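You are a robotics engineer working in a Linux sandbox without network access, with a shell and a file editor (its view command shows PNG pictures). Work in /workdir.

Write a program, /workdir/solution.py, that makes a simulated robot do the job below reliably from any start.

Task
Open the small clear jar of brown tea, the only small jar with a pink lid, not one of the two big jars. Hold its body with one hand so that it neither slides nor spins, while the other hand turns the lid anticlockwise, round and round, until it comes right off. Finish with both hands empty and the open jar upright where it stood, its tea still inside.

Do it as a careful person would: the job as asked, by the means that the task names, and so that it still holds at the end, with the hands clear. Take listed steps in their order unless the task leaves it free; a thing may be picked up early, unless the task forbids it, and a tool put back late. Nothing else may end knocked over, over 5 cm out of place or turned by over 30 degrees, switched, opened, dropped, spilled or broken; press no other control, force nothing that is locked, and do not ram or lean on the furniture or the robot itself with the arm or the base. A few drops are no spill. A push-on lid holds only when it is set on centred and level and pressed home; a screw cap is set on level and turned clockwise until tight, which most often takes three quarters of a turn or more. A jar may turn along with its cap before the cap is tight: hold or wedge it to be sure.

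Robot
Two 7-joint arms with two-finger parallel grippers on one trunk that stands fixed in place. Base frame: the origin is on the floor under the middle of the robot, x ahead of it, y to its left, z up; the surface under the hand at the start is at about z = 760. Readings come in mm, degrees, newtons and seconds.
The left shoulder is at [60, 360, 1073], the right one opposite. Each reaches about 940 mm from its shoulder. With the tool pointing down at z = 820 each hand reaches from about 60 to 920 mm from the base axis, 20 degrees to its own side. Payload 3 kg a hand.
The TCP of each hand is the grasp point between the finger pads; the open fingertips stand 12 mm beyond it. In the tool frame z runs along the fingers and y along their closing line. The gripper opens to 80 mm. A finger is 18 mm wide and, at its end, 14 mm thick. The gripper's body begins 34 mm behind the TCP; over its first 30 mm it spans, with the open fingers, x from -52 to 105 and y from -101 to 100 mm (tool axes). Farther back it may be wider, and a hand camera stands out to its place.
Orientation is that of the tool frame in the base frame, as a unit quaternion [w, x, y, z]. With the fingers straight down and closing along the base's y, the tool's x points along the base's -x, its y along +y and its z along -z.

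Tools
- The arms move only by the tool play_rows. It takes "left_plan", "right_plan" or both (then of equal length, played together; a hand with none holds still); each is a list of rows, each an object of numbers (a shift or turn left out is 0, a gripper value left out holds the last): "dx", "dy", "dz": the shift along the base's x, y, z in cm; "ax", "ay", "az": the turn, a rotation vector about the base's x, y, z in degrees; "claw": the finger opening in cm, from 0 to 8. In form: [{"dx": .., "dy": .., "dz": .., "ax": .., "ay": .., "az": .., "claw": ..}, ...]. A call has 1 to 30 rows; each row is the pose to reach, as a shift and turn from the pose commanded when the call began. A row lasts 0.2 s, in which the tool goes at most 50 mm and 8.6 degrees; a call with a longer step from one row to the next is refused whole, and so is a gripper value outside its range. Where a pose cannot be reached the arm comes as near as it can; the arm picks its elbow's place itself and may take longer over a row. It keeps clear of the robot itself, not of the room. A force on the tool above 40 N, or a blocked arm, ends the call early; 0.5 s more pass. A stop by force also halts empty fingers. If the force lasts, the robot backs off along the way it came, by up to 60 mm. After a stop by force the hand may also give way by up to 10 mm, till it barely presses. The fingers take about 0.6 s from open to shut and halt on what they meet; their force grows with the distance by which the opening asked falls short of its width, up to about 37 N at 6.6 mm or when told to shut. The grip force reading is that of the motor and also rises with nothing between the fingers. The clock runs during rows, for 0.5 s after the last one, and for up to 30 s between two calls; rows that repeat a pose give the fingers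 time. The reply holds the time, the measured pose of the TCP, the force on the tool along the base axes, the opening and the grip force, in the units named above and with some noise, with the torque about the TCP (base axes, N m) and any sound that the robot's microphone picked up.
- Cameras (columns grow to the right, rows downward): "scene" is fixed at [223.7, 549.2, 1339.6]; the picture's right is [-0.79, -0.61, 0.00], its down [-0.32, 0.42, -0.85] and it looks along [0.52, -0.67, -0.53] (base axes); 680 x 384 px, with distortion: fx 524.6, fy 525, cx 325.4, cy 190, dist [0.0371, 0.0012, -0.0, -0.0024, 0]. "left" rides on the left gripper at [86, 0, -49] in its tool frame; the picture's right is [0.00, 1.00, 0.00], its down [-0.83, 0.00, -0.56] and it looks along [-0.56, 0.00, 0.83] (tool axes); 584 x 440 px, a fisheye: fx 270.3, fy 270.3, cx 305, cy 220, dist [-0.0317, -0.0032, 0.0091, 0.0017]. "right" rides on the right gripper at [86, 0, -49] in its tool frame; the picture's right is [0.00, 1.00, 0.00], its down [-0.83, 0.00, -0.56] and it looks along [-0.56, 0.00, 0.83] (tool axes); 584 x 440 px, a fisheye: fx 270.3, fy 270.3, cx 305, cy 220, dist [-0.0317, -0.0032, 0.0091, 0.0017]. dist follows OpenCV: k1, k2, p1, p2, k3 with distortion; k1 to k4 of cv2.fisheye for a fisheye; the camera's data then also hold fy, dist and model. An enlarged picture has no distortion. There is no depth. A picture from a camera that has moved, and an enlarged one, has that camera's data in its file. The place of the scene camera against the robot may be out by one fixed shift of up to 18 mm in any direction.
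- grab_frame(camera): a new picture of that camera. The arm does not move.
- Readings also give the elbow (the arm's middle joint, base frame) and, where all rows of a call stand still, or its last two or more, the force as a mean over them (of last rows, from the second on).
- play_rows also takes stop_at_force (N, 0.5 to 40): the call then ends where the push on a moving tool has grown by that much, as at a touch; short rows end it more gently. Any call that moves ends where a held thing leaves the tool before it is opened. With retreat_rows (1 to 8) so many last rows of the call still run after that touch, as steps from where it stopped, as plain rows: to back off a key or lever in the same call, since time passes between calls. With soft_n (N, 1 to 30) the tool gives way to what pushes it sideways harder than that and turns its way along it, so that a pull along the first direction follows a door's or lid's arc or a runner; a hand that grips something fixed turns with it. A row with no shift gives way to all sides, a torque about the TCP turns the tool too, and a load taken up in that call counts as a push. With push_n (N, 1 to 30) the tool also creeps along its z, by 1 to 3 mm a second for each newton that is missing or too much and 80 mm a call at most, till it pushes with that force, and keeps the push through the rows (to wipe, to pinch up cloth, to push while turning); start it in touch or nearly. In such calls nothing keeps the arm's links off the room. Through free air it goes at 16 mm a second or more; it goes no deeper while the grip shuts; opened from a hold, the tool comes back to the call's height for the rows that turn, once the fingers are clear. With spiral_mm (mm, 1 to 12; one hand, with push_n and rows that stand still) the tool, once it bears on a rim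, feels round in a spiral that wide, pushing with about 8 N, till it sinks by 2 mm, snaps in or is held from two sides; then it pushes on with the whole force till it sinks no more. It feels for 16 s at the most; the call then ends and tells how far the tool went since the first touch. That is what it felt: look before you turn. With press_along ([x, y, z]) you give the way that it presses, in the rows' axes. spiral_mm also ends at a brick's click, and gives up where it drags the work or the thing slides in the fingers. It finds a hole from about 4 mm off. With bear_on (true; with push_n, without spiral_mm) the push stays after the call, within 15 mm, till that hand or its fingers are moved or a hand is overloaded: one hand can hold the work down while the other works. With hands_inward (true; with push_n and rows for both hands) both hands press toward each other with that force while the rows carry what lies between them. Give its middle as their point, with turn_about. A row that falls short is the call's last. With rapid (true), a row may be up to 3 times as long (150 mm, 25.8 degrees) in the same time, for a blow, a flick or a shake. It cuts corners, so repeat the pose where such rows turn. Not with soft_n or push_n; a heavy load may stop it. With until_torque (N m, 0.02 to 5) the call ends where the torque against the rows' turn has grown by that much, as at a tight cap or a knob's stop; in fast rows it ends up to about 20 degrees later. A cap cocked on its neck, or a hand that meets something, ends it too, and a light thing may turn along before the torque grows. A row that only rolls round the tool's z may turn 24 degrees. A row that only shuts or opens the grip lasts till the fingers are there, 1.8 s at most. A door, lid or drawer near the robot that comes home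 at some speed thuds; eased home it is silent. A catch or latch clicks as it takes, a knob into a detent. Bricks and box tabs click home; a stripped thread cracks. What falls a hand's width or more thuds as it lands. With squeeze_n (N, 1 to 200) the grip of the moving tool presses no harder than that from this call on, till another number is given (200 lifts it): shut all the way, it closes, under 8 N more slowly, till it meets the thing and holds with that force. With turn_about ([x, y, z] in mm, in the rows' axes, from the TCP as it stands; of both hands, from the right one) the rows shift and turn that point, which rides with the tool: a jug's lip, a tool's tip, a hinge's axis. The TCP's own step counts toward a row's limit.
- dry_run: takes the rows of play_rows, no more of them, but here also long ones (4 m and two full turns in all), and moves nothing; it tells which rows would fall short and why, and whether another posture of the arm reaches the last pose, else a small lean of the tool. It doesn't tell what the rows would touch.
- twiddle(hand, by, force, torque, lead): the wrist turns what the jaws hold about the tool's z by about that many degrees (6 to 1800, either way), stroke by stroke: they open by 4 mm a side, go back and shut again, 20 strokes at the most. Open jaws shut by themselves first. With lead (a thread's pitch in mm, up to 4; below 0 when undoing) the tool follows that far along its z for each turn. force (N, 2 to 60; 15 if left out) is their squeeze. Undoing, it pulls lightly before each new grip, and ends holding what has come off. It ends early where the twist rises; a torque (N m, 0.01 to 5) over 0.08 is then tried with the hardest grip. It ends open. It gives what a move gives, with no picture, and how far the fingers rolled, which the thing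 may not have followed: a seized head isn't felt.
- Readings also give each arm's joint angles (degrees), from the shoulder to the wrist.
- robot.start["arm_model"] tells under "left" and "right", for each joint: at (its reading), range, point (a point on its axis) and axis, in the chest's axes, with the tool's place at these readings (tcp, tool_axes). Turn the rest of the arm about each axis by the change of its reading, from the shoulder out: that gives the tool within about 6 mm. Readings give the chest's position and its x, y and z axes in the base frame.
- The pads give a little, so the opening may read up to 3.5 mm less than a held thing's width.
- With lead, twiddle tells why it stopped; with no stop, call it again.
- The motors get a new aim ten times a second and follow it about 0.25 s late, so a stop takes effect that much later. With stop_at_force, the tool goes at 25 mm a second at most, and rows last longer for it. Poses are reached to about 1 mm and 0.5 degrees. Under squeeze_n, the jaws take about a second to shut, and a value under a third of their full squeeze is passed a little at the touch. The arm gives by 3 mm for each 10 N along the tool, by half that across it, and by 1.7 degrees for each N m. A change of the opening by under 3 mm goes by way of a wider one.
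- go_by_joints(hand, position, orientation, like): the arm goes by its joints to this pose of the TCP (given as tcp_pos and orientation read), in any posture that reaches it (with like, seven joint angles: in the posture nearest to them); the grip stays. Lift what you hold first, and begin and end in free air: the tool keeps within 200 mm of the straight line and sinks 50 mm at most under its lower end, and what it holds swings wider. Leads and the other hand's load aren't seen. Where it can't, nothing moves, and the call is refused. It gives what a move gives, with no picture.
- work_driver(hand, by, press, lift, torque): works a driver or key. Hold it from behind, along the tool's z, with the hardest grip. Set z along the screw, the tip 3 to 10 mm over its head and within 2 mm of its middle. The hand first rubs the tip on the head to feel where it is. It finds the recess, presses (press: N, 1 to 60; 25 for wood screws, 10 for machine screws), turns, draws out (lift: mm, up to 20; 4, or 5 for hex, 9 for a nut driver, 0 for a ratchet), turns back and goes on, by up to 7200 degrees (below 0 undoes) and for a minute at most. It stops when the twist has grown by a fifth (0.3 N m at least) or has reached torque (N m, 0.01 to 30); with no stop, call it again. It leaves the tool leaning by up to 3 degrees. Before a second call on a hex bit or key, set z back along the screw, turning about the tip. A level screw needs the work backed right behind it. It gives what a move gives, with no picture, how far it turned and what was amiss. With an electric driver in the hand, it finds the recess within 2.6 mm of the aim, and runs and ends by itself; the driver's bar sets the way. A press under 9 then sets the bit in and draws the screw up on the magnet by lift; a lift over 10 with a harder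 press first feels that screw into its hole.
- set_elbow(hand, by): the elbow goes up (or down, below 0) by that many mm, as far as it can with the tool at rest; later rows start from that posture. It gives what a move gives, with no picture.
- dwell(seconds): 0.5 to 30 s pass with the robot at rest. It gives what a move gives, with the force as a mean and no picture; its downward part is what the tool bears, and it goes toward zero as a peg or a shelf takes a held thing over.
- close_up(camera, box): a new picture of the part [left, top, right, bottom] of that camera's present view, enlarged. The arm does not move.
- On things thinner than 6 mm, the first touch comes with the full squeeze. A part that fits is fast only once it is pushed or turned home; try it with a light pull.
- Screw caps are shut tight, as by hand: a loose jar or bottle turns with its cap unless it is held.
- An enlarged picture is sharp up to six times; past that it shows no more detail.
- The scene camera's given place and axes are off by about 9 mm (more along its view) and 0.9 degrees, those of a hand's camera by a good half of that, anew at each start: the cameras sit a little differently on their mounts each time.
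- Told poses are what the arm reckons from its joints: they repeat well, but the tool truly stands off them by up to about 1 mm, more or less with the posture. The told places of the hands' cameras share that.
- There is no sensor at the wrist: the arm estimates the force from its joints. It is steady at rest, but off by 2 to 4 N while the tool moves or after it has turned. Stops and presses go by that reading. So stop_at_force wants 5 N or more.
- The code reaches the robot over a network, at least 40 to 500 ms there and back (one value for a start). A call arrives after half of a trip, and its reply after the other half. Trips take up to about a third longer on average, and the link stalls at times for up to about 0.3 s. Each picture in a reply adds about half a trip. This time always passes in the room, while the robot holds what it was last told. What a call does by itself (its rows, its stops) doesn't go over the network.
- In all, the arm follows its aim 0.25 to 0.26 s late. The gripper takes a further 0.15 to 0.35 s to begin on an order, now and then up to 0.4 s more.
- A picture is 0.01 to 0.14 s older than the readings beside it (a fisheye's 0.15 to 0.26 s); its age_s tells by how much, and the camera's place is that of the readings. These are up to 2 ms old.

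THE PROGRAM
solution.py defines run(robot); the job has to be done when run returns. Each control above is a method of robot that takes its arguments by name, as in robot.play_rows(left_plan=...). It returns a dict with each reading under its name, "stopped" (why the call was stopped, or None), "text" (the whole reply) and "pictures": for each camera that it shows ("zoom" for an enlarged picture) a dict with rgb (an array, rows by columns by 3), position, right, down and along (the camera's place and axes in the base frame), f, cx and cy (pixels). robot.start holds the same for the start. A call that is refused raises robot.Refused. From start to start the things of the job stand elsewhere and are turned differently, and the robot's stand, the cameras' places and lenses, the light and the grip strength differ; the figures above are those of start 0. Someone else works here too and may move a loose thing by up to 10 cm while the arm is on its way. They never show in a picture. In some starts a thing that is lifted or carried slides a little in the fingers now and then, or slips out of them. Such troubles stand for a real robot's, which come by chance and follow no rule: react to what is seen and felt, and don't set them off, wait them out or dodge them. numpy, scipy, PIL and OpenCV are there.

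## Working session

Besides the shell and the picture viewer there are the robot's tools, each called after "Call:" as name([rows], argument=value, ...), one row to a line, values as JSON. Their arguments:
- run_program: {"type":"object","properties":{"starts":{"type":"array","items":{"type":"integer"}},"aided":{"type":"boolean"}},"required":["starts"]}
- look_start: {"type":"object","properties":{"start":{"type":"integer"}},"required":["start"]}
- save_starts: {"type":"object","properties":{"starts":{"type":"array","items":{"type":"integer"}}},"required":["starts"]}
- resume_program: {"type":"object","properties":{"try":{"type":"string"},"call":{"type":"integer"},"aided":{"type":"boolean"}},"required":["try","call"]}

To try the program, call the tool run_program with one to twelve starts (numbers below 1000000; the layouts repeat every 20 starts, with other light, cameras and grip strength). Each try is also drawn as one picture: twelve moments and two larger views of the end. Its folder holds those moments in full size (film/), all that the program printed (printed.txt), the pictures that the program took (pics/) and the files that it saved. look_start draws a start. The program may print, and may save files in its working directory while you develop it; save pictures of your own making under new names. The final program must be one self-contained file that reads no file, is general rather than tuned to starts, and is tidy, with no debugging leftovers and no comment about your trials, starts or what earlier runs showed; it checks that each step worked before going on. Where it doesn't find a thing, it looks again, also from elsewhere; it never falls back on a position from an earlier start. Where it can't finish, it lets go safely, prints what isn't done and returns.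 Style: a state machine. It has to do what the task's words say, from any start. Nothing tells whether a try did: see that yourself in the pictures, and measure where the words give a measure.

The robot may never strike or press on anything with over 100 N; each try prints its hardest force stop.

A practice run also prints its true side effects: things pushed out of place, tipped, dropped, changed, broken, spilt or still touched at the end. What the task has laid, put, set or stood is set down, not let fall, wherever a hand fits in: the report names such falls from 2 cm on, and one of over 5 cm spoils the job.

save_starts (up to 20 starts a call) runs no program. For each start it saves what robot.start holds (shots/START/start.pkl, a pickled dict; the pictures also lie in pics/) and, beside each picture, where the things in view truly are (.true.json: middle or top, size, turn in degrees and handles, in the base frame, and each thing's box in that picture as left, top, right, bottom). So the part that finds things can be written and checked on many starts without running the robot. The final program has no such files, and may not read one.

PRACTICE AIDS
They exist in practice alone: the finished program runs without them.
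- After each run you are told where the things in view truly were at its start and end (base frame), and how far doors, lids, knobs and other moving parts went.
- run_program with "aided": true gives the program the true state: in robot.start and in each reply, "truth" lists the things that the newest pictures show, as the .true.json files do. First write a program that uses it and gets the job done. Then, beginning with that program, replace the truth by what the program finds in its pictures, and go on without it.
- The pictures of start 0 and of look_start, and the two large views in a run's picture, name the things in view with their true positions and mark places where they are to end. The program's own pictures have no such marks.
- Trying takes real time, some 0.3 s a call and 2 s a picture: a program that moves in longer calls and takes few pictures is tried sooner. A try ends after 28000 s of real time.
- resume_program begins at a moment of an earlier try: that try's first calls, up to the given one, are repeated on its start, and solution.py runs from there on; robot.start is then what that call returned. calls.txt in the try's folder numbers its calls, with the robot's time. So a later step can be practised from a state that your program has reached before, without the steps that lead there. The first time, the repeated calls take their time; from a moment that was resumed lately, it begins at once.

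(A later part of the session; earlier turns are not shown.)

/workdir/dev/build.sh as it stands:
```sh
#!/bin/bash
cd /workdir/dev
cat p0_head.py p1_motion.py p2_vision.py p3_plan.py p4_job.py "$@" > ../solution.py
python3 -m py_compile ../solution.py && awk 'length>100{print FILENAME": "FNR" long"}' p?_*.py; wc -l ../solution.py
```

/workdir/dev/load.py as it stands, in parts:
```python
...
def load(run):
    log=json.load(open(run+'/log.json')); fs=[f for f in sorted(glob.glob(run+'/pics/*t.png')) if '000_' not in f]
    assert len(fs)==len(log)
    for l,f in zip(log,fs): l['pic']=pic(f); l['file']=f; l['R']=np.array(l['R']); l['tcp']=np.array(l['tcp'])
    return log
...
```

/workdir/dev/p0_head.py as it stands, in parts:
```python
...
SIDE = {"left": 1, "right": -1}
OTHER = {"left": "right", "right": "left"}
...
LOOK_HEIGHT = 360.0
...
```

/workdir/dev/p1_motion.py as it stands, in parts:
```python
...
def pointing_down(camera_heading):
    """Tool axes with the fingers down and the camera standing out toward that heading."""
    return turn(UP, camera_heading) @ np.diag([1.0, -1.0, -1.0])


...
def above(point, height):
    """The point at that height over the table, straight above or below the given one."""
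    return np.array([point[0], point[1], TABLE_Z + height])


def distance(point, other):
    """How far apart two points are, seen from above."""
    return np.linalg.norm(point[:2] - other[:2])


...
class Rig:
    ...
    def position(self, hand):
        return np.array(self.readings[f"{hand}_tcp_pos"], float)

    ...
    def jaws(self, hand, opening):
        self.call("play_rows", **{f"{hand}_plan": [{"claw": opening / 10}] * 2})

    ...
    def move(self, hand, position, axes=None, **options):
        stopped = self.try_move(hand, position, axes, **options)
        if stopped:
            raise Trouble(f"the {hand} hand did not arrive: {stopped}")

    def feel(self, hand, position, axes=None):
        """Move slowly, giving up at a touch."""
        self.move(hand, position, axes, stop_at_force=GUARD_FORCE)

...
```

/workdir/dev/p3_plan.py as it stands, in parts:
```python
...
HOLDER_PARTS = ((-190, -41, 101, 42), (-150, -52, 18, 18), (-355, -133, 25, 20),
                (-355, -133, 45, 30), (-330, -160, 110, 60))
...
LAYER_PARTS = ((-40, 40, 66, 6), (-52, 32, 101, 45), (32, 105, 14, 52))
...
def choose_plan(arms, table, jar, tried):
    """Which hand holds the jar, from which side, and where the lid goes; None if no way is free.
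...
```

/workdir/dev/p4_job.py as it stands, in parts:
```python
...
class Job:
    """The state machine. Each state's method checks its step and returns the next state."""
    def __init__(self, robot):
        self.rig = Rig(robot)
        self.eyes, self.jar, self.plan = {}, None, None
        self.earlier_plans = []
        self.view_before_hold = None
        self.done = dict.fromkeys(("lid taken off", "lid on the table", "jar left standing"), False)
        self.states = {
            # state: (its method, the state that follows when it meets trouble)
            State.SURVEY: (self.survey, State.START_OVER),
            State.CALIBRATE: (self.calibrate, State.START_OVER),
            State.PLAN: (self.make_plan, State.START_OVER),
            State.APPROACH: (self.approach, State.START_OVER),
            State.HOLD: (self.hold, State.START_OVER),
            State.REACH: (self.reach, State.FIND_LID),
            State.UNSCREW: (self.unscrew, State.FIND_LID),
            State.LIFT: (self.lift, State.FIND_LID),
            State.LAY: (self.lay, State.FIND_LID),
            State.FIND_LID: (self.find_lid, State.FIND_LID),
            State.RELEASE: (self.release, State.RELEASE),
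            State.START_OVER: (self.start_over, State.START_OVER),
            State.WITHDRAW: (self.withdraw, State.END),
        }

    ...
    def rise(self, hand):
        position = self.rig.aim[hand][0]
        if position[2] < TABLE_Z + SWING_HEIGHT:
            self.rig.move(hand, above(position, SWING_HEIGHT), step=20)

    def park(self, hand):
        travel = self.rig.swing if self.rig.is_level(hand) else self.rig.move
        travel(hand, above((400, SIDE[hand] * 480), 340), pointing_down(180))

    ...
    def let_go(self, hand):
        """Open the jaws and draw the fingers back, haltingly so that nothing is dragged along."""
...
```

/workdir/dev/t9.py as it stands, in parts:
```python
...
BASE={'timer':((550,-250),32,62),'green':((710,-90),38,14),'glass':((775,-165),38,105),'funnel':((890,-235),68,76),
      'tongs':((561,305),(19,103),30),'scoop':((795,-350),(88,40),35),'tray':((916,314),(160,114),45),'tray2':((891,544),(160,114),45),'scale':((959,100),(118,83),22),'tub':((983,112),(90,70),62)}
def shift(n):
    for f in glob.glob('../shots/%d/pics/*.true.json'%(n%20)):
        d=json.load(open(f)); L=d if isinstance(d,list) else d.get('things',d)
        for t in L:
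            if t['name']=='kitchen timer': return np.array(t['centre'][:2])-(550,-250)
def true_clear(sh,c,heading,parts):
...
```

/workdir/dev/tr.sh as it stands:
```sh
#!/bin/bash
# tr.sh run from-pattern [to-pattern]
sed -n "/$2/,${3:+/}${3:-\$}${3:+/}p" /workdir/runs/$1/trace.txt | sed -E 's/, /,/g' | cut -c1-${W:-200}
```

Call:
run_program(starts=[17,3,4,7,9,13], aided=true)

```text
start 17: the program ran to its end; ended at 216 s after 117 calls; force stops 0; side effects: none; picture: runs/018_start17/film.png
truly, at the start (base frame, mm): filled brown tea jar middle [579.0, 1.0, 812.0], turned 178.0 degrees; tongs middle [611.0, 255.0, 775.0], turned -90.0 degrees; dial middle [600.0, -300.0, 808.0], turned to 0.0 degrees (shut 0.0, open 355.0); kitchen timer middle [600.0, -300.0, 777.0], turned -90.0 degrees; small screw lid middle [579.0, 1.0, 860.0], turned 178.0 degrees; stalk end middle [752.0, 298.0, 761.0], turned 60.0 degrees; open packing jar middle [825.0, -215.0, 812.0], turned -75.0 degrees; small screw lid middle [760.0, -140.0, 767.0], turned -90.0 degrees; tea scoop middle [845.0, -400.0, 777.0], turned -8.0 degrees
truly, at the end (base frame, mm): filled brown tea jar middle [580.0, 0.0, 812.0], turned 178.0 degrees; small screw lid middle [715.0, 16.0, 767.0], turned 116.0 degrees; small screw lid middle [760.0, -140.0, 767.0], turned -90.0 degrees; scale tare button middle [921.0, 35.0, 777.0], slid to -0.0 (shut 0.0, open 2.0); syrup pump middle [1003.0, -130.0, 924.0], slid to -0.0 (shut 0.0, open 13.0); open packing jar middle [825.0, -215.0, 812.0], turned -75.0 degrees; scale power button middle [943.0, 35.0, 777.0], slid to -0.0 (shut 0.0, open 2.0); tongs middle [611.0, 255.0, 775.0], turned -90.0 degrees; dial middle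 [600.0, -300.0, 808.0], turned to 0.0 degrees (shut 0.0, open 355.0); stalk end middle [752.0, 298.0, 761.0], turned 60.0 degrees; filter bag pack middle [1031.0, 62.0, 797.0]; weighing tub middle [1033.0, 62.0, 803.0], turned -92.0 degrees; syrup bottle middle [1020.0, -130.0, 826.0], turned -90.0 degrees; kitchen scale middle [1009.0, 50.0, 770.0], turned -90.0 degrees; kitchen timer middle [600.0, -300.0, 777.0], turned -90.0 degrees; stalk tray middle [966.0, 264.0, 782.0], turned -90.0 degrees
truly, parts that move: dial turns from 0 (shut) to 355 (open) degrees: 0 at the start, 0 to 0 on the way, 0 at the end; syrup pump slides from 0 (shut) to 13 (open) mm: -0 at the start, -0 to -0 on the way, -0 at the end; scale tare button slides from 0 (shut) to 2 (open) mm: -0 at the start, -0 to -0 on the way, -0 at the end; scale power button slides from 0 (shut) to 2 (open) mm: -0 at the start, -0 to -0 on the way, -0 at the end
[579.2   0.4 867.1] right -0.0 [714.2  15.4]
LAY: injected drop
Done: lid taken off, lid on the table, jar left standing.

start 3: the program ran to its end; ended at 290 s after 151 calls; force stops 0; side effects: none; picture: runs/018_start3/film.png
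truly, at the start (base frame, mm): filled brown tea jar middle [552.0, -40.0, 812.0], turned 16.0 degrees; dial middle [550.0, -200.0, 808.0], turned to 0.0 degrees (shut 0.0, open 355.0); small screw lid middle [552.0, -40.0, 860.0], turned 16.0 degrees; kitchen timer middle [550.0, -200.0, 777.0], turned -90.0 degrees; tongs middle [561.0, 355.0, 775.0], turned -90.0 degrees; scale tare button middle [871.0, 136.0, 777.0], slid to -0.0 (shut 0.0, open 2.0); scale power button middle [893.0, 136.0, 777.0], slid to -0.0 (shut 0.0, open 2.0); small screw lid middle [710.0, -40.0, 767.0], turned -90.0 degrees; tea scoop middle [795.0, -300.0, 777.0], turned -8.0 degrees; syrup pump middle [953.0, -30.0, 924.0], slid to -0.0 (shut 0.0, open 13.0); open packing jar middle [775.0, -115.0, 812.0], turned -75.0 degrees; filter bag pack middle [981.0, 162.0, 797.0]; stalk tray middle [916.0, 365.0, 782.0], turned -90.0 degrees; weighing tub middle [983.0, 162.0, 803.0], turned -92.0 degrees; kitchen scale middle [959.0, 150.0, 770.0], turned -90.0 degrees; batch card middle [735.0, -550.0, 761.0], turned -87.0 degrees
truly, at the end (base frame, mm): filled brown tea jar middle [511.0, -98.0, 812.0], turned 16.0 degrees; small screw lid middle [462.0, -367.0, 767.0], turned -68.0 degrees; dial middle [550.0, -200.0, 808.0], turned to 0.0 degrees (shut 0.0, open 355.0); kitchen timer middle [550.0, -200.0, 777.0], turned -90.0 degrees; small screw lid middle [710.0, -40.0, 767.0], turned -90.0 degrees; open packing jar middle [775.0, -115.0, 812.0], turned -75.0 degrees; tea scoop middle [795.0, -300.0, 777.0], turned -8.0 degrees; batch card middle [735.0, -550.0, 761.0], turned -87.0 degrees
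truly, parts that move: dial turns from 0 (shut) to 355 (open) degrees: 0 at the start, 0 to 0 on the way, 0 at the end; scale tare button slides from 0 (shut) to 2 (open) mm: -0 at the start, -0 to -0 on the way, -0 at the end; scale power button slides from 0 (shut) to 2 (open) mm: -0 at the start, -0 to -0 on the way, -0 at the end; syrup pump slides from 0 (shut) to 13 (open) mm: -0 at the start, -0 to -0 on the way, -0 at the end
[551.7 -40.2 867.1] left -10.0 [ 489.2 -394.8]
MOVED to [ 511.7 -100.2  867.1]
APPROACH: the jar is not where it was last seen
[511.5 -97.7 867.1] left -20.0 [ 461.4 -366.8]
Done: lid taken off, lid on the table, jar left standing.

start 4: the program ran to its end; ended at 293 s after 142 calls; force stops 0; side effects: none; picture: runs/018_start4/film.png
truly, at the start (base frame, mm): filled brown tea jar middle [595.0, 13.0, 812.0], turned 104.0 degrees; tongs middle [611.0, 305.0, 775.0], turned -90.0 degrees; small screw lid middle [595.0, 13.0, 860.0], turned 104.0 degrees; dial middle [600.0, -250.0, 808.0], turned to 0.0 degrees (shut 0.0, open 355.0); kitchen timer middle [600.0, -250.0, 777.0], turned -90.0 degrees; open packing jar middle [825.0, -165.0, 812.0], turned -75.0 degrees; small screw lid middle [760.0, -90.0, 767.0], turned -90.0 degrees; stalk tray middle [966.0, 314.0, 782.0], turned -90.0 degrees
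truly, at the end (base frame, mm): filled brown tea jar middle [595.0, 13.0, 812.0], turned 104.0 degrees; small screw lid middle [536.0, -456.0, 767.0], turned 12.0 degrees; dial middle [600.0, -250.0, 808.0], turned to 0.0 degrees (shut 0.0, open 355.0); kitchen timer middle [600.0, -250.0, 777.0], turned -90.0 degrees; small screw lid middle [760.0, -90.0, 767.0], turned -90.0 degrees; batch card middle [785.0, -600.0, 761.0], turned -87.0 degrees; tongs middle [611.0, 305.0, 775.0], turned -90.0 degrees; open packing jar middle [825.0, -165.0, 812.0], turned -75.0 degrees; tea scoop middle [845.0, -350.0, 777.0], turned -8.0 degrees
truly, parts that move: dial turns from 0 (shut) to 355 (open) degrees: 0 at the start, 0 to 0 on the way, 0 at the end; syrup pump slides from 0 (shut) to 13 (open) mm: -0 at the start, -0 to -0 on the way, -0 at the end; scale tare button slides from 0 (shut) to 2 (open) mm: -0 at the start, -0 to -0 on the way, -0 at the end; scale power button slides from 0 (shut) to 2 (open) mm: -0 at the start, -0 to -0 on the way, -0 at the end
[594.7  13.1 866.9] right -0.0 [729.7  58.1]
APPROACH: injected late
[594.6  12.9 866.9] left 0.0 [ 534.6 -452.1]
Done: lid taken off, lid on the table, jar left standing.

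start 7: the program ran to its end; ended at 201 s after 105 calls; force stops 0; side effects: none; picture: runs/018_start7/film.png
truly, at the start (base frame, mm): filled brown tea jar middle [498.0, 176.0, 812.0], turned -80.0 degrees; tongs middle [611.0, 305.0, 775.0], turned -90.0 degrees; small screw lid middle [498.0, 176.0, 860.0], turned -80.0 degrees; small screw lid middle [760.0, -90.0, 767.0], turned -90.0 degrees; dial middle [600.0, -250.0, 808.0], turned to 0.0 degrees (shut 0.0, open 355.0); kitchen timer middle [600.0, -250.0, 777.0], turned -90.0 degrees; open packing jar middle [825.0, -165.0, 812.0], turned -75.0 degrees
truly, at the end (base frame, mm): filled brown tea jar middle [498.0, 177.0, 812.0], turned -80.0 degrees; small screw lid middle [658.0, 568.0, 767.0], turned -180.0 degrees; stalk end middle [739.0, 541.0, 761.0], turned -55.0 degrees; leaf crumb middle [758.0, 620.0, 761.0], turned 10.0 degrees; stalk end middle [740.0, 714.0, 761.0], turned 10.0 degrees; leaf crumb middle [795.0, 675.0, 761.0], turned -70.0 degrees; leaf crumb middle [772.0, 410.0, 761.0], turned -40.0 degrees; tongs middle [611.0, 305.0, 775.0], turned -90.0 degrees; leaf jar middle [888.0, 791.0, 886.0], turned -78.0 degrees; stalk end middle [752.0, 348.0, 761.0], turned 60.0 degrees; herb tray middle [941.0, 544.0, 782.0], turned -90.0 degrees
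truly, parts that move: dial turns from 0 (shut) to 355 (open) degrees: 0 at the start, 0 to 0 on the way, 0 at the end; scale tare button slides from 0 (shut) to 2 (open) mm: -0 at the start, -0 to -0 on the way, -0 at the end; syrup pump slides from 0 (shut) to 13 (open) mm: -0 at the start, -0 to -0 on the way, -0 at the end
[498.2 176.5 866.9] right 10.0 [669.4  69.6]
LAY: the lid met something above the table
Done: lid taken off, lid on the table, jar left standing.

start 9: the program ran to its end; ended at 190 s after 102 calls; force stops 0; side effects: none; picture: runs/018_start9/film.png
truly, at the start (base frame, mm): filled brown tea jar middle [643.0, 222.0, 812.0], turned -117.0 degrees; small screw lid middle [643.0, 222.0, 860.0], turned -117.0 degrees; small screw lid middle [710.0, -90.0, 767.0], turned -90.0 degrees; tongs middle [561.0, 305.0, 775.0], turned -90.0 degrees; dial middle [550.0, -250.0, 808.0], turned to 0.0 degrees (shut 0.0, open 355.0); open packing jar middle [775.0, -165.0, 812.0], turned -75.0 degrees; kitchen timer middle [550.0, -250.0, 777.0], turned -90.0 degrees; syrup pump middle [953.0, -80.0, 924.0], slid to -0.0 (shut 0.0, open 13.0); scale tare button middle [871.0, 86.0, 777.0], slid to -0.0 (shut 0.0, open 2.0); stalk end middle [702.0, 348.0, 761.0], turned 60.0 degrees
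truly, at the end (base frame, mm): filled brown tea jar middle [643.0, 222.0, 812.0], turned -118.0 degrees; small screw lid middle [432.0, 476.0, 767.0], turned 152.0 degrees; tongs middle [561.0, 305.0, 775.0], turned -90.0 degrees; small screw lid middle [710.0, -90.0, 767.0], turned -90.0 degrees; stalk end middle [689.0, 542.0, 761.0], turned -55.0 degrees; leaf crumb middle [708.0, 620.0, 761.0], turned 10.0 degrees; syrup pump middle [953.0, -80.0, 924.0], slid to -0.0 (shut 0.0, open 13.0); stalk tray middle [916.0, 315.0, 782.0], turned -90.0 degrees; open packing jar middle [775.0, -165.0, 812.0], turned -75.0 degrees; filter bag pack middle [981.0, 112.0, 797.0]; weighing tub middle [983.0, 112.0, 803.0], turned -92.0 degrees; kitchen scale middle [959.0, 100.0, 770.0], turned -90.0 degrees
truly, parts that move: dial turns from 0 (shut) to 355 (open) degrees: 0 at the start, 0 to 0 on the way, 0 at the end; syrup pump slides from 0 (shut) to 13 (open) mm: -0 at the start, -0 to -0 on the way, -0 at the end; scale tare button slides from 0 (shut) to 2 (open) mm: -0 at the start, -0 to -0 on the way, -0 at the end; scale power button slides from 0 (shut) to 2 (open) mm: -0 at the start, -0 to -0 on the way, -0 at the end
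[643.2 222.2 866.9] right 70.0 [431.8 474.7]
Done: lid taken off, lid on the table, jar left standing.

start 13: the program ran to its end; ended at 276 s after 181 calls; force stops 0; side effects: none; picture: runs/018_start13/film.png
truly, at the start (base frame, mm): filled brown tea jar middle [431.0, 94.0, 812.0], turned -130.0 degrees; small screw lid middle [710.0, -140.0, 767.0], turned -90.0 degrees; open packing jar middle [775.0, -215.0, 812.0], turned -75.0 degrees; dial middle [550.0, -300.0, 808.0], turned to 0.0 degrees (shut 0.0, open 355.0); kitchen timer middle [550.0, -300.0, 777.0], turned -90.0 degrees; small screw lid middle [431.0, 94.0, 860.0], turned -130.0 degrees; syrup pump middle [953.0, -130.0, 924.0], slid to -0.0 (shut 0.0, open 13.0); tongs middle [561.0, 255.0, 775.0], turned -90.0 degrees; wide funnel middle [890.0, -285.0, 798.0], turned -90.0 degrees; syrup bottle middle [970.0, -130.0, 826.0], turned -90.0 degrees; tea scoop middle [795.0, -400.0, 777.0], turned -8.0 degrees; small screw lid middle [1015.0, -250.0, 860.0], turned -75.0 degrees; kitchen scale middle [959.0, 50.0, 770.0], turned -90.0 degrees; empty capped jar middle [1015.0, -250.0, 812.0], turned -75.0 degrees; filter bag pack middle [981.0, 62.0, 797.0]; weighing tub middle [983.0, 62.0, 803.0], turned -92.0 degrees
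truly, at the end (base frame, mm): filled brown tea jar middle [431.0, 94.0, 812.0], turned -131.0 degrees; small screw lid middle [431.0, 94.0, 860.0], turned -131.0 degrees; tongs middle [561.0, 255.0, 775.0], turned -90.0 degrees
truly, parts that move: dial turns from 0 (shut) to 355 (open) degrees: 0 at the start, 0 to 0 on the way, 0 at the end; syrup pump slides from 0 (shut) to 13 (open) mm: -0 at the start, -0 to -0 on the way, -0 at the end
[430.7  93.8 867. ] right -0.0 [580.7  18.8]
UNSCREW: injected always
UNSCREW: injected always
UNSCREW: injected always
UNSCREW: injected always
UNSCREW: injected always
UNSCREW: injected always
UNSCREW: injected always
UNSCREW: injected always
Not done: lid taken off, lid on the table, jar left standing.
```

View /workdir/runs/018_start4/film.png

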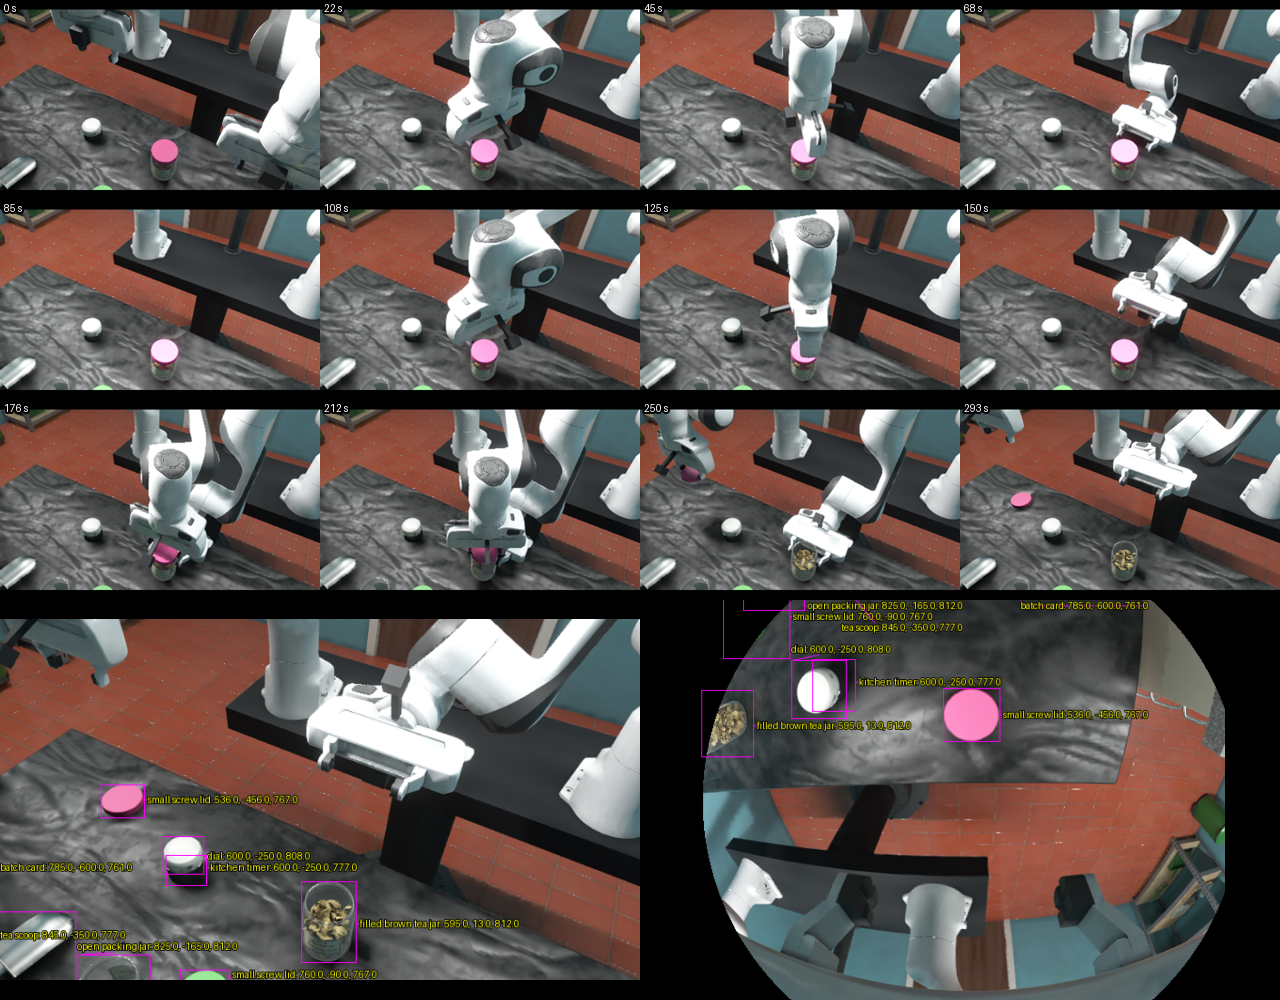

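```bash
cd /workdir/dev && W=150 ./tr.sh 018_start9 '== unscrew' '== lift' | head -60; grep -c STOP ../runs/018_*/trace.txt
```

```text
== unscrew
41 84.3 play_rows {'left_plan': (5,{'az': -30.0})} 
       l [641.9,222.0,865.5] [2.3,-1.5,2.2] [0.01,0.4,0.18] 80.0 0.0 [5.7,25.4,7.8,116.6,-5.2,38.5,-123.5]
       r [640.2,216.2,833.2] [0.6,-1.3,-0.6] [0.08,0.02,0.33] 74.5 39.7 [28.1,61.7,14.5,80.4,135.7,54.5,15.4]
42 86.2 play_rows {'left_plan': (2,{'claw': 0.0})} 
       l [641.9,222.0,865.5] [1.8,-0.5,1.6] [-0.16,0.32,0.09] 74.1 39.8 [5.7,25.4,7.7,116.6,-5.2,38.5,-123.2]
       r [640.3,216.2,833.1] [1.1,-1.1,-0.7] [0.07,-0.01,0.35] 74.5 39.8 [28.1,61.7,14.5,80.4,135.7,54.5,15.4]
43 87.8 play_rows {'left_plan': (5,{'dz': 0.3})} 
       l [642.6,221.5,867.5] [1.8,0.1,-1.3] [0.01,0.23,-0.03] 74.1 40.5 [5.8,25.3,7.7,116.5,-5.2,38.8,-123.1]
       r [640.7,216.2,834.9] [0.8,-2.2,3.0] [0.05,-0.02,0.29] 74.5 39.8 [28.1,61.5,14.5,80.5,135.7,54.5,15.4]
44 88.8 play_rows {'left_plan': (2,{'dz': -0.3})} 
       l [642.4,221.3,865.9] [1.4,0.6,1.2] [-0.12,0.3,-0.07] 74.1 39.6 [5.7,25.4,7.8,116.5,-5.2,38.6,-123.1]
       r [640.5,215.8,833.3] [1.8,-2.1,0.9] [-0.02,0.04,0.32] 74.5 40.1 [28.1,61.7,14.5,80.4,135.7,54.5,15.4]
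45 92.6 play_rows {'left_plan': (14,{'dz': 0.07,'az': 60.0}),'until_torque': 1.2} 
       l [642.6,221.2,866.6] [-0.4,-0.1,-3.0] [0.15,-0.32,0.0] 74.1 39.8 [16.8,25.1,-3.5,116.8,2.7,38.2,-68.6]
       r [640.0,215.7,833.2] [0.1,-2.4,0.9] [0.01,-0.02,0.37] 74.5 39.8 [28.1,61.6,14.5,80.6,135.7,54.6,15.3]
46 94.2 play_rows {'left_plan': (5,{'dz': 0.3})} 
       l [642.6,221.5,868.2] [-0.7,1.5,-8.3] [-0.01,-0.3,-0.02] 74.1 39.9 [16.8,24.9,-3.5,116.8,2.6,38.3,-68.5]
       r [640.1,216.4,835.0] [0.7,-2.8,3.3] [0.11,-0.02,0.43] 74.5 40.4 [28.1,61.5,14.5,80.5,135.7,54.5,15.3]
47 95.2 play_rows {'left_plan': (2,{'dz': -0.3})} 
       l [642.8,221.1,866.3] [-2.0,2.6,-3.8] [-0.11,-0.39,0.03] 74.1 39.9 [16.8,25.1,-3.4,116.8,2.7,38.2,-68.6]
       r [640.0,215.7,833.4] [2.0,-2.5,1.5] [0.01,-0.03,0.5] 74.5 39.6 [28.1,61.7,14.5,80.5,135.7,54.6,15.3]
48 96.4 play_rows {'left_plan': (2,{'claw': 8.0})} 
       l [642.8,221.1,866.3] [-2.8,1.2,-2.3] [-0.07,-0.32,0.08] 80.0 0.1 [16.7,25.1,-3.4,116.8,2.7,38.2,-68.6]
       r [640.2,216.1,833.3] [2.6,-2.2,-0.1] [0.04,-0.03,0.44] 74.5 39.6 [28.1,61.7,14.5,80.4,135.7,54.5,15.4]
49 98.8 play_rows {'left_plan': (9,{'az': -60.0})} 
       l [642.2,220.9,866.7] [-1.7,-1.7,0.2] [0.14,-0.03,0.14] 80.0 0.3 [7.8,25.1,5.8,116.8,-4.4,38.2,-123.5]
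       r [640.2,216.1,833.3] [1.9,-1.6,-0.4] [0.12,-0.04,0.36] 74.5 39.7 [28.1,61.7,14.5,80.4,135.7,54.5,15.4]
50 100.7 play_rows {'left_plan': (2,{'claw': 0.0})} 
       l [642.0,221.1,866.6] [-2.5,-0.6,0.5] [0.01,-0.06,0.18] 74.1 39.9 [7.8,25.1,5.8,116.9,-4.4,38.3,-123.4]
       r [640.2,216.0,833.3] [2.2,-2.1,-0.6] [0.12,-0.02,0.33] 74.5 39.8 [28.1,61.7,14.5,80.4,135.7,54.5,15.4]
51 104.1 play_rows {'left_plan': (14,{'dz': 0.07,'az': 60.0}),'until_torque': 1.2} 
       l [642.7,221.1,867.3] [0.9,2.4,-1.9] [0.03,-0.11,-0.17] 74.1 40.2 [16.8,25.1,-3.5,116.6,2.2,38.6,-68.2]
       r [640.0,216.1,833.4] [0.9,-1.2,0.0] [0.05,-0.02,0.32] 74.5 39.8 [28.1,61.7,14.5,80.4,135.6,54.5,15.4]
52 105.7 play_rows {'left_plan': (5,{'dz': 0.3})} 
       l [642.5,221.4,868.8] [2.5,2.2,-4.9] [-0.02,-0.07,-0.13] 74.1 39.7 [16.8,24.9,-3.5,116.7,2.2,38.6,-68.2]
       r [640.1,216.7,834.5] [-0.3,-0.7,3.6] [-0.09,0.0,0.24] 74.5 40.0 [28.1,61.6,14.5,80.5,135.7,54.5,15.4]
53 106.7 play_rows {'left_plan': (2,{'dz': -0.3})} 
       l [642.5,221.2,867.6] [1.6,1.0,-3.3] [-0.01,0.06,-0.13] 74.1 40.5 [16.7,25.0,-3.4,116.7,2.3,38.5,-68.3]
       r [640.1,216.4,833.3] [0.0,0.0,0.9] [-0.08,0.06,0.25] 74.5 40.2 [28.1,61.7,14.5,80.4,135.7,54.4,15.4]
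54 108.0 play_rows {'left_plan': (2,{'claw': 8.0})} 
       l [642.4,221.3,867.6] [-0.3,1.9,-2.2] [-0.01,-0.03,-0.09] 80.0 0.1 [16.7,25.0,-3.4,116.7,2.3,38.5,-68.3]
       r [640.4,216.0,833.3] [1.3,-1.6,0.8] [-0.15,0.12,0.23] 74.5 39.2 [28.1,61.7,14.5,80.4,135.7,54.5,15.4]
55 110.4 play_rows {'left_plan': (9,{'az': -60.0})} 
       l [641.9,222.0,867.5] [-0.9,0.6,-1.5] [0.14,-0.13,0.09] 80.0 0.0 [7.6,25.0,5.8,116.9,-3.9,38.3,-124.2]
       r [640.3,216.2,833.2] [0.8,-0.7,0.4] [-0.08,0.07,0.2] 74.5 39.8 [28.1,61.7,14.5,80.4,135.7,54.5,15.4]
56 112.2 play_rows {'left_plan': (2,{'claw': 0.0})} 
       l [641.9,221.9,867.5] [-0.7,0.4,-1.3] [0.13,-0.14,0.12] 73.9 39.8 [7.6,25.0,5.8,116.9,-3.9,38.3,-124.1]
       r [640.3,216.2,833.2] [0.7,-0.8,0.6] [-0.12,0.08,0.21] 74.5 39.3 [28.1,61.7,14.5,80.4,135.7,54.5,15.4]
57 115.6 play_rows {'left_plan': (14,{'dz': 0.07,'az': 60.0}),'until_torque': 1.2} 
       l [642.5,221.3,867.9] [1.7,2.5,-1.0] [-0.32,-0.18,-0.31] 73.9 39.4 [16.9,24.9,-3.6,116.9,2.5,38.1,-68.5]
       r [640.2,215.8,833.3] [-1.6,-1.7,1.5] [-0.14,0.07,0.14] 74.5 39.5 [28.1,61.7,14.5,80.5,135.7,54.5,15.3]
58 117.2 play_rows {'left_plan': (5,{'dz': 0.3})} 
       l [642.3,221.5,869.9] [4.1,3.4,-6.1] [-0.24,-0.27,-0.36] 73.9 40.0 [17.0,24.6,-3.6,117.0,2.3,38.2,-68.3]
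       r [639.8,216.3,834.9] [-2.5,-2.7,5.0] [-0.12,0.07,0.12] 74.5 40.1 [28.0,61.5,14.5,80.6,135.7,54.7,15.3]
59 118.2 play_rows {'left_plan': (2,{'dz': -0.3})} 
       l [642.7,221.3,868.2] [2.4,2.4,-2.2] [-0.37,-0.09,-0.38] 73.9 39.2 [16.8,24.9,-3.5,116.9,2.5,38.1,-68.5]
       r [640.0,216.0,833.3] [-0.1,-0.9,1.6] [-0.09,0.09,0.14] 74.5 39.6 [28.1,61.7,14.5,80.5,135.7,54.5,15.4]
60 119.7 play_rows {'left_plan': (2,{'claw': 8.0})} 
       l [642.7,221.3,868.2] [1.3,2.2,-2.5] [-0.39,-0.13,-0.39] 80.0 0.0 [16.8,24.9,-3.5,116.9,2.5,38.1,-68.5]
../runs/018_start13/trace.txt:0
../runs/018_start17/trace.txt:1
../runs/018_start3/trace.txt:1
../runs/018_start4/trace.txt:1
../runs/018_start7/trace.txt:1
../runs/018_start9/trace.txt:1
```

```bash
cd /workdir/dev && sed -i 's/"jar left standing"/"open jar standing"/g' p4_job.py && ./build.sh && cat load.py t9.py; nproc; ls ../shots | head -50
```

```text
1023 ../solution.py
import json,glob,os,time
for f in ('p0_head.py','p1_motion.py','p2_vision.py','p3_plan.py'):
    if os.path.exists(f): exec(open(f).read())
np.set_printoptions(precision=1,suppress=True,linewidth=200)
def pic(f):
    p=json.load(open(f[:-3]+'json')); p['rgb']=cv2.imread(f)[:,:,::-1]; return p
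def load(run):
    log=json.load(open(run+'/log.json')); fs=[f for f in sorted(glob.glob(run+'/pics/*t.png')) if '000_' not in f]
    assert len(fs)==len(log)
    for l,f in zip(log,fs): l['pic']=pic(f); l['file']=f; l['R']=np.array(l['R']); l['tcp']=np.array(l['tcp'])
    return log
RUNS=['../runs/005_start1']+sorted(glob.glob('../runs/006_*'))
# true clearances of the plans
exec(open('t6.py').read().split("if __name__")[0])
import sys,re
from multiprocessing import Pool
BASE={'timer':((550,-250),32,62),'green':((710,-90),38,14),'glass':((775,-165),38,105),'funnel':((890,-235),68,76),
      'tongs':((561,305),(19,103),30),'scoop':((795,-350),(88,40),35),'tray':((916,314),(160,114),45),'tray2':((891,544),(160,114),45),'scale':((959,100),(118,83),22),'tub':((983,112),(90,70),62)}
def shift(n):
    for f in glob.glob('../shots/%d/pics/*.true.json'%(n%20)):
        d=json.load(open(f)); L=d if isinstance(d,list) else d.get('things',d)
        for t in L:
            if t['name']=='kitchen timer': return np.array(t['centre'][:2])-(550,-250)
def true_clear(sh,c,heading,parts):
    best=(999,'')
    for b,f,w,u in parts:
        P=c[:2]+np.mgrid[b:f:25j,-w:w:25j].reshape(2,-1).T@turn(UP,heading)[:2,:2].T
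        for n,(m,r,h) in BASE.items():
            q=P-sh-m
            d=(np.linalg.norm(q,axis=1)-r).min() if np.isscalar(r) else np.linalg.norm(np.maximum(np.abs(q)-r,0),axis=1).min()
            best=min(best,(int(np.hypot(max(d,0),3*max(u-h,0))),n))
    return best
def shots_of(run):
    cache=run+'/shots.pkl'; log=load(run)[:10]
    if not os.path.exists(cache):
        fits={}
        for h in SIDE:
            L=[l for l in log if l['hand']==h and l['tag'][:3]=='cal']
            fits[h]=fit_mount([sight_lids(View(l['pic']),107,35)[0] for l in L],[l['R'] for l in L])
        pickle.dump(fits,open(cache,'wb'))
    fits=pickle.load(open(cache,'rb'))
    return [Shot(View(l['pic']).corrected(*mount_error(fits[l['hand']][0],l['R'])),l['tcp'],l['R']) for l in log],fits['left'][1]
def one(run):
    n=int(run.split('start')[1]); sh=shift(n); shots,top=shots_of(run)
    M=TableMap(shots,top); t0=time.time(); p=choose_plan(arms,M,top,[]); dt=time.time()-t0
    T=[dict(centre=np.array(m)+sh,size=2*np.ones(2)*r) for m,r,h in BASE.values()]
    im=draw(M,top,p,T); cv2.putText(im,str(n),(5,20),0,.7,(255,255,255),2)
    if not p: return '%d NO PLAN'%n,im
    return '%d %s %d lane %s spots %s %.1fs'%(n,p.holder,p.heading,true_clear(sh,top,p.heading,HOLDER_PARTS),[(int(distance(s,top)),int(s[0]-380-sh[0]))+true_clear(sh,s,p.heading,LAYER_PARTS) for s in p.lid_spots],dt),im
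if __name__=='__main__':
    runs=sorted(sum((glob.glob('../runs/'+a) for a in sys.argv[1:]),[]),key=lambda r:int(r.split('start')[1])%20)
    with Pool(4) as p: R=p.map(one,runs)
    print('\n'.join(r[0].replace("'","") for r in R)); out=[cv2.resize(r[1],None,fx=.62,fy=.62,interpolation=cv2.INTER_AREA) for r in R]
    while len(out)%5: out.append(out[0]*0)
    cv2.imwrite('/tmp/m.png',np.vstack([np.hstack(out[i:i+5]) for i in range(0,len(out),5)]))
2
0
1
10
11
12
13
14
15
16
17
18
19
2
3
4
5
6
7
8
9
```

```bash
cd /workdir/dev && cat > t10.py <<'EOF'
# planner coverage on synthetic maps built from true obstacles
exec(open('t9.py').read().split("if __name__=='__main__':\n    runs")[0])
class Fake(TableMap):
    def __init__(self,sh,jar):
        self.xy = self.CORNER + self.CELL * np.stack(np.indices(self.SHAPE), axis=-1)
        self.inland=self.xy[...,0]-380-sh[0]
        self.height=np.zeros(self.SHAPE)
        for n,(m,r,h) in BASE.items():
            q=self.xy-sh-m
            d=(np.linalg.norm(q,axis=2)-r) if np.isscalar(r) else np.linalg.norm(np.maximum(np.abs(q)-r,0),axis=2)
            self.height[d<=4]=h+5
        air = (self.LEVELS > self.height[..., None]) | (self.height[..., None] == 0)
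        self.room = ndimage.distance_transform_edt(air, self.CELL * np.array([1, 1, 3]))
        self.room -= np.maximum(self.height[..., None] - self.LEVELS, 0)
J=[]
for n in range(20):
    sh=shift(n); jar=None
    for f in glob.glob('../shots/%d/pics/*.true.json'%n):
        d=json.load(open(f)); L=d if isinstance(d,list) else d.get('things',d)
        for t in L:
            if t['name']=='filled brown tea jar': jar=np.array(t['centre'][:2])
    print(n,sh,jar,None if sh is None or jar is None else jar-sh)
EOF
python3 t10.py
```

```text
0 [0. 0.] [694. 131.] [694. 131.]
1 [-50. -50.] [ 425. -150.] [ 475. -100.]
2 [50.  0.] [738.  42.] [688.  42.]
3 [ 0. 50.] [552. -40.] [552. -90.]
4 [50.  0.] [595.  13.] [545.  13.]
5 [-50.   0.] [388. -35.] [438. -35.]
6 [ 50. -50.] [ 509. -194.] [ 459. -144.]
7 [50.  0.] [498. 176.] [448. 176.]
8 [  0. -50.] [669.  14.] [669.  64.]
9 [0. 0.] [643. 222.] [643. 222.]
10 [ 50. -50.] [747.  44.] [697.  94.]
11 [ 0. 50.] [634. 139.] [634.  89.]
12 [-50.   0.] [624. 121.] [674. 121.]
13 [  0. -50.] [431.  94.] [431. 144.]
14 [ 0. 50.] [570.  23.] [570. -27.]
15 [0. 0.] [676.  43.] [676.  43.]
16 [-50.  50.] [453.   0.] [503. -50.]
17 [ 50. -50.] [579.   1.] [529.  51.]
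18 [-50.   0.] [ 453. -158.] [ 503. -158.]
19 [0. 0.] [531.   7.] [531.   7.]
```

```bash
cd /workdir/dev && python3 - <<'EOF'
s=open('t10.py').read().split("J=[]")[0]
s+='''
def gap(p):
    return min(((np.linalg.norm(p-m)-r) if np.isscalar(r) else np.linalg.norm(np.maximum(np.abs(p-m)-r,0))) for m,r,h in BASE.values())-37.5
def trial(k):
    g=np.random.default_rng(k)
    while True:
        p=g.uniform([425,-200],[720,250])
        if gap(p)>20: break
    sh=g.choice([-50.,0,50],2); jar=above(p+sh,107)
    t=time.process_time(); plan=choose_plan(arms,Fake(sh,jar),jar,[]); t=time.process_time()-t
    if plan is None: return 'NONE %s sh %s gap %d'%(p,sh,gap(p)),t
    return 'ok %s sh %s gap %d %s %d lane %s spot %s d %d n %d'%(p,sh,gap(p),plan.holder,plan.heading,true_clear(sh,jar,plan.heading,HOLDER_PARTS),true_clear(sh,plan.lid_spots[0],plan.heading,LAYER_PARTS),distance(plan.lid_spots[0],jar),len(plan.lid_spots)),t
if __name__=='__main__':
    print([int(gap(np.array(p))) for p in [(694,131),(475,-100),(688,42),(552,-90),(459,-144),(448,176),(643,222),(503,-158),(674,121)]])
    with Pool(2) as P: R=P.map(trial,range(240))
    pickle.dump(R,open('/tmp/cov.pkl','wb'))
    print(sum(r[0].startswith('ok') for r in R),len(R),max(r[1] for r in R))
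    for r in R:
        if r[0].startswith('NONE') or int(re.search(r'lane \\((\\d+)',r[0]).group(1))<25: print(r[0])
'''
open('t10.py','w').write(s)
EOF
time OMP_NUM_THREADS=1 python3 t10.py
```

```text
[55, 98, 58, 82, 70, 60, 25, 33, 76]
239 240 1.7029780150000002
ok [678.8 213.2] sh [-50. -50.] gap 39 right 80 lane (18, 'glass') spot (60, 'tray2') d 329 n 3
ok [640.3 112. ] sh [ 0. 50.] gap 70 left -90 lane (14, 'tray') spot (71, 'green') d 183 n 3
ok [643.8 139.2] sh [0. 0.] gap 52 right 60 lane (22, 'timer') spot (54, 'tray2') d 393 n 3
ok [ 672.2 -197. ] sh [  0. -50.] gap 32 left -60 lane (8, 'timer') spot (66, 'timer') d 262 n 3
ok [671.3 207.1] sh [ 50. -50.] gap 47 right 80 lane (21, 'glass') spot (63, 'tongs') d 329 n 3
ok [640.1 130.3] sh [-50.   0.] gap 56 left -90 lane (14, 'tray') spot (60, 'green') d 174 n 3
ok [707.1 129.5] sh [ 0. 50.] gap 48 right 60 lane (20, 'timer') spot (63, 'tray2') d 436 n 3
ok [642.2 248.8] sh [ 50. -50.] gap 24 right 70 lane (24, 'tongs') spot (69, 'tray2') d 300 n 3
ok [ 663.  -187.7] sh [-50.   0.] gap 32 left -70 lane (21, 'glass') spot (61, 'timer') d 255 n 3
NONE [695.8 223.2] sh [50. 50.] gap 22
real	1m58.740s
user	3m41.007s
sys	0m2.640s
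```

```bash
cd /workdir/dev && python3 - <<'EOF'
import pickle,re,collections
R=pickle.load(open('/tmp/cov.pkl','rb'))
c=collections.defaultdict(list)
for r,_ in R:
    m=re.search(r'(left|right) (-?\d+)',r)
    if m: c[(m.group(1),int(m.group(2)))].append(r)
for k in sorted(c): print(k,len(c[k]),c[k][0][3:60])
import json,glob
d=json.load(open('../shots/3/pics/000_scene.true.json')); print(str(d)[:600])
EOF
```

```text
('left', -100) 1 [ 606.6 -121.1] sh [-50.   0.] gap 32 left -100 lane (37,
('left', -90) 3 [426.6 169.6] sh [-50.  50.] gap 82 left -90 lane (38, 't
('left', -80) 1 [426.4 218.9] sh [-50.  50.] gap 78 left -80 lane (42, 't
('left', -70) 10 [ 576.3 -138.8] sh [ 0. 50.] gap 44 left -70 lane (39, 't
('left', -60) 6 [ 672.2 -197. ] sh [  0. -50.] gap 32 left -60 lane (8, '
('left', -20) 7 [ 547.2 -142.9] sh [0. 0.] gap 37 left -20 lane (48, 'tim
('left', -10) 13 [612.9 -78.6] sh [-50. -50.] gap 22 left -10 lane (47, 't
('left', 0) 56 [450.3 -93.4] sh [-50.  50.] gap 116 left 0 lane (119, 't
('left', 10) 18 [655.4  72.6] sh [ 0. 50.] gap 96 left 10 lane (53, 'tong
('left', 20) 9 [629.7  88.7] sh [-50. -50.] gap 86 left 20 lane (48, 'to
('left', 30) 6 [632.7  97.8] sh [-50. -50.] gap 79 left 30 lane (51, 'to
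('right', 0) 29 [502.2 -65.7] sh [ 0. 50.] gap 120 right 0 lane (89, 'tim
('right', 10) 37 [516.6 123.2] sh [50. 50.] gap 45 right 10 lane (87, 'ton
('right', 20) 14 [467.5 226.9] sh [-50. -50.] gap 36 right 20 lane (108, '
('right', 60) 10 [676.3 198.2] sh [50. 50.] gap 42 right 60 lane (36, 'ton
('right', 70) 14 [662.5 163.6] sh [0. 0.] gap 53 right 70 lane (40, 'timer
('right', 80) 5 [678.8 213.2] sh [-50. -50.] gap 39 right 80 lane (18, 'g
{'time_s': 0.0, 'things': [{'name': 'filled brown tea jar', 'centre': [552.0, -40.0, 812.0], 'size': [76.0, 76.0, 105.0], 'yaw': 16.0, 'tilt': 0, 'foot_top_z': [760.0, 865.0], 'box': [251, 270, 302, 320]}, {'name': 'dial', 'centre': [550.0, -200.0, 808.0], 'moves': 'turns', 'axis': [0.0, 0.0, -1.0], 'pivot': [550.0, -200.0, 799.0], 'now': 0.0, 'shut_open': [0.0, 355.0], 'box': [165, 327, 211, 374]}, {'name': 'small screw lid', 'centre': [552.0, -40.0, 860.0], 'size': [76.0, 76.0, 14.0], 'yaw': 16.0, 'tilt': 0, 'foot_top_z': [853.0, 867.0], 'box': [250, 246, 300, 294]}, {'name': 'kitchen timer'
```

```bash
cd /workdir/dev && cat > f3.py <<'EOF'

# ---- carry the jar to a new place first
_LAY = {0:((694,131),(0,0)),1:((425,-150),(-50,-50)),2:((738,42),(50,0)),3:((552,-40),(0,50)),4:((595,13),(50,0)),
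5:((388,-35),(-50,0)),6:((509,-194),(50,-50)),7:((498,176),(50,0)),8:((669,14),(0,-50)),9:((643,222),(0,0)),
10:((747,44),(50,-50)),11:((634,139),(0,50)),12:((624,121),(-50,0)),13:((431,94),(0,-50)),14:((570,23),(0,50)),
15:((676,43),(0,0)),16:((453,0),(-50,50)),17:((579,1),(50,-50)),18:((453,-158),(-50,0)),19:((531,7),(0,0))}
_TO = {1:(679,213),3:(576,-139),5:(607,-121),6:(642,249),8:(672,-197),14:(640,112),16:(427,170),18:(663,-188),19:(644,139),11:(707,130),17:(671,207),12:(640,130)}
def run(robot):
    job = Job(robot); rig = job.rig
    T = robot.start['truth']; T = T['things'] if isinstance(T, dict) and 'things' in T else T
    if isinstance(T, dict): T = sum(T.values(), [])
    jar = np.array([t['centre'] for t in T if t['name'] == 'filled brown tea jar'][0])
    n = min(_LAY, key=lambda k: distance(jar, np.array(_LAY[k][0])))
    there = np.array(_TO[n], float) + _LAY[n][1]
    h = 'left' if jar[1] + there[1] > 0 else 'right'
    for hand in SIDE: rig.move(hand, above(rig.position(hand), LOOK_HEIGHT))
    job.park(OTHER[h])
    rig.move(h, above(jar, 300), pointing_down(180))
    rig.move(h, above(jar, 130))
    rig.feel(h, above(jar, 100))
    rig.jaws(h, 0)
    rig.move(h, above(jar, 230), step=10)
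    rig.move(h, above(there, 230), step=15)
    rig.move(h, above(there, 110), step=10)
    rig.move(h, above(there, 100), step=1)
    job.let_go(h); job.rise(h)
    print('MOVED to', there)
    job.run()
EOF
./build.sh dbg.py f3.py
```

```text
1098 ../solution.py
```

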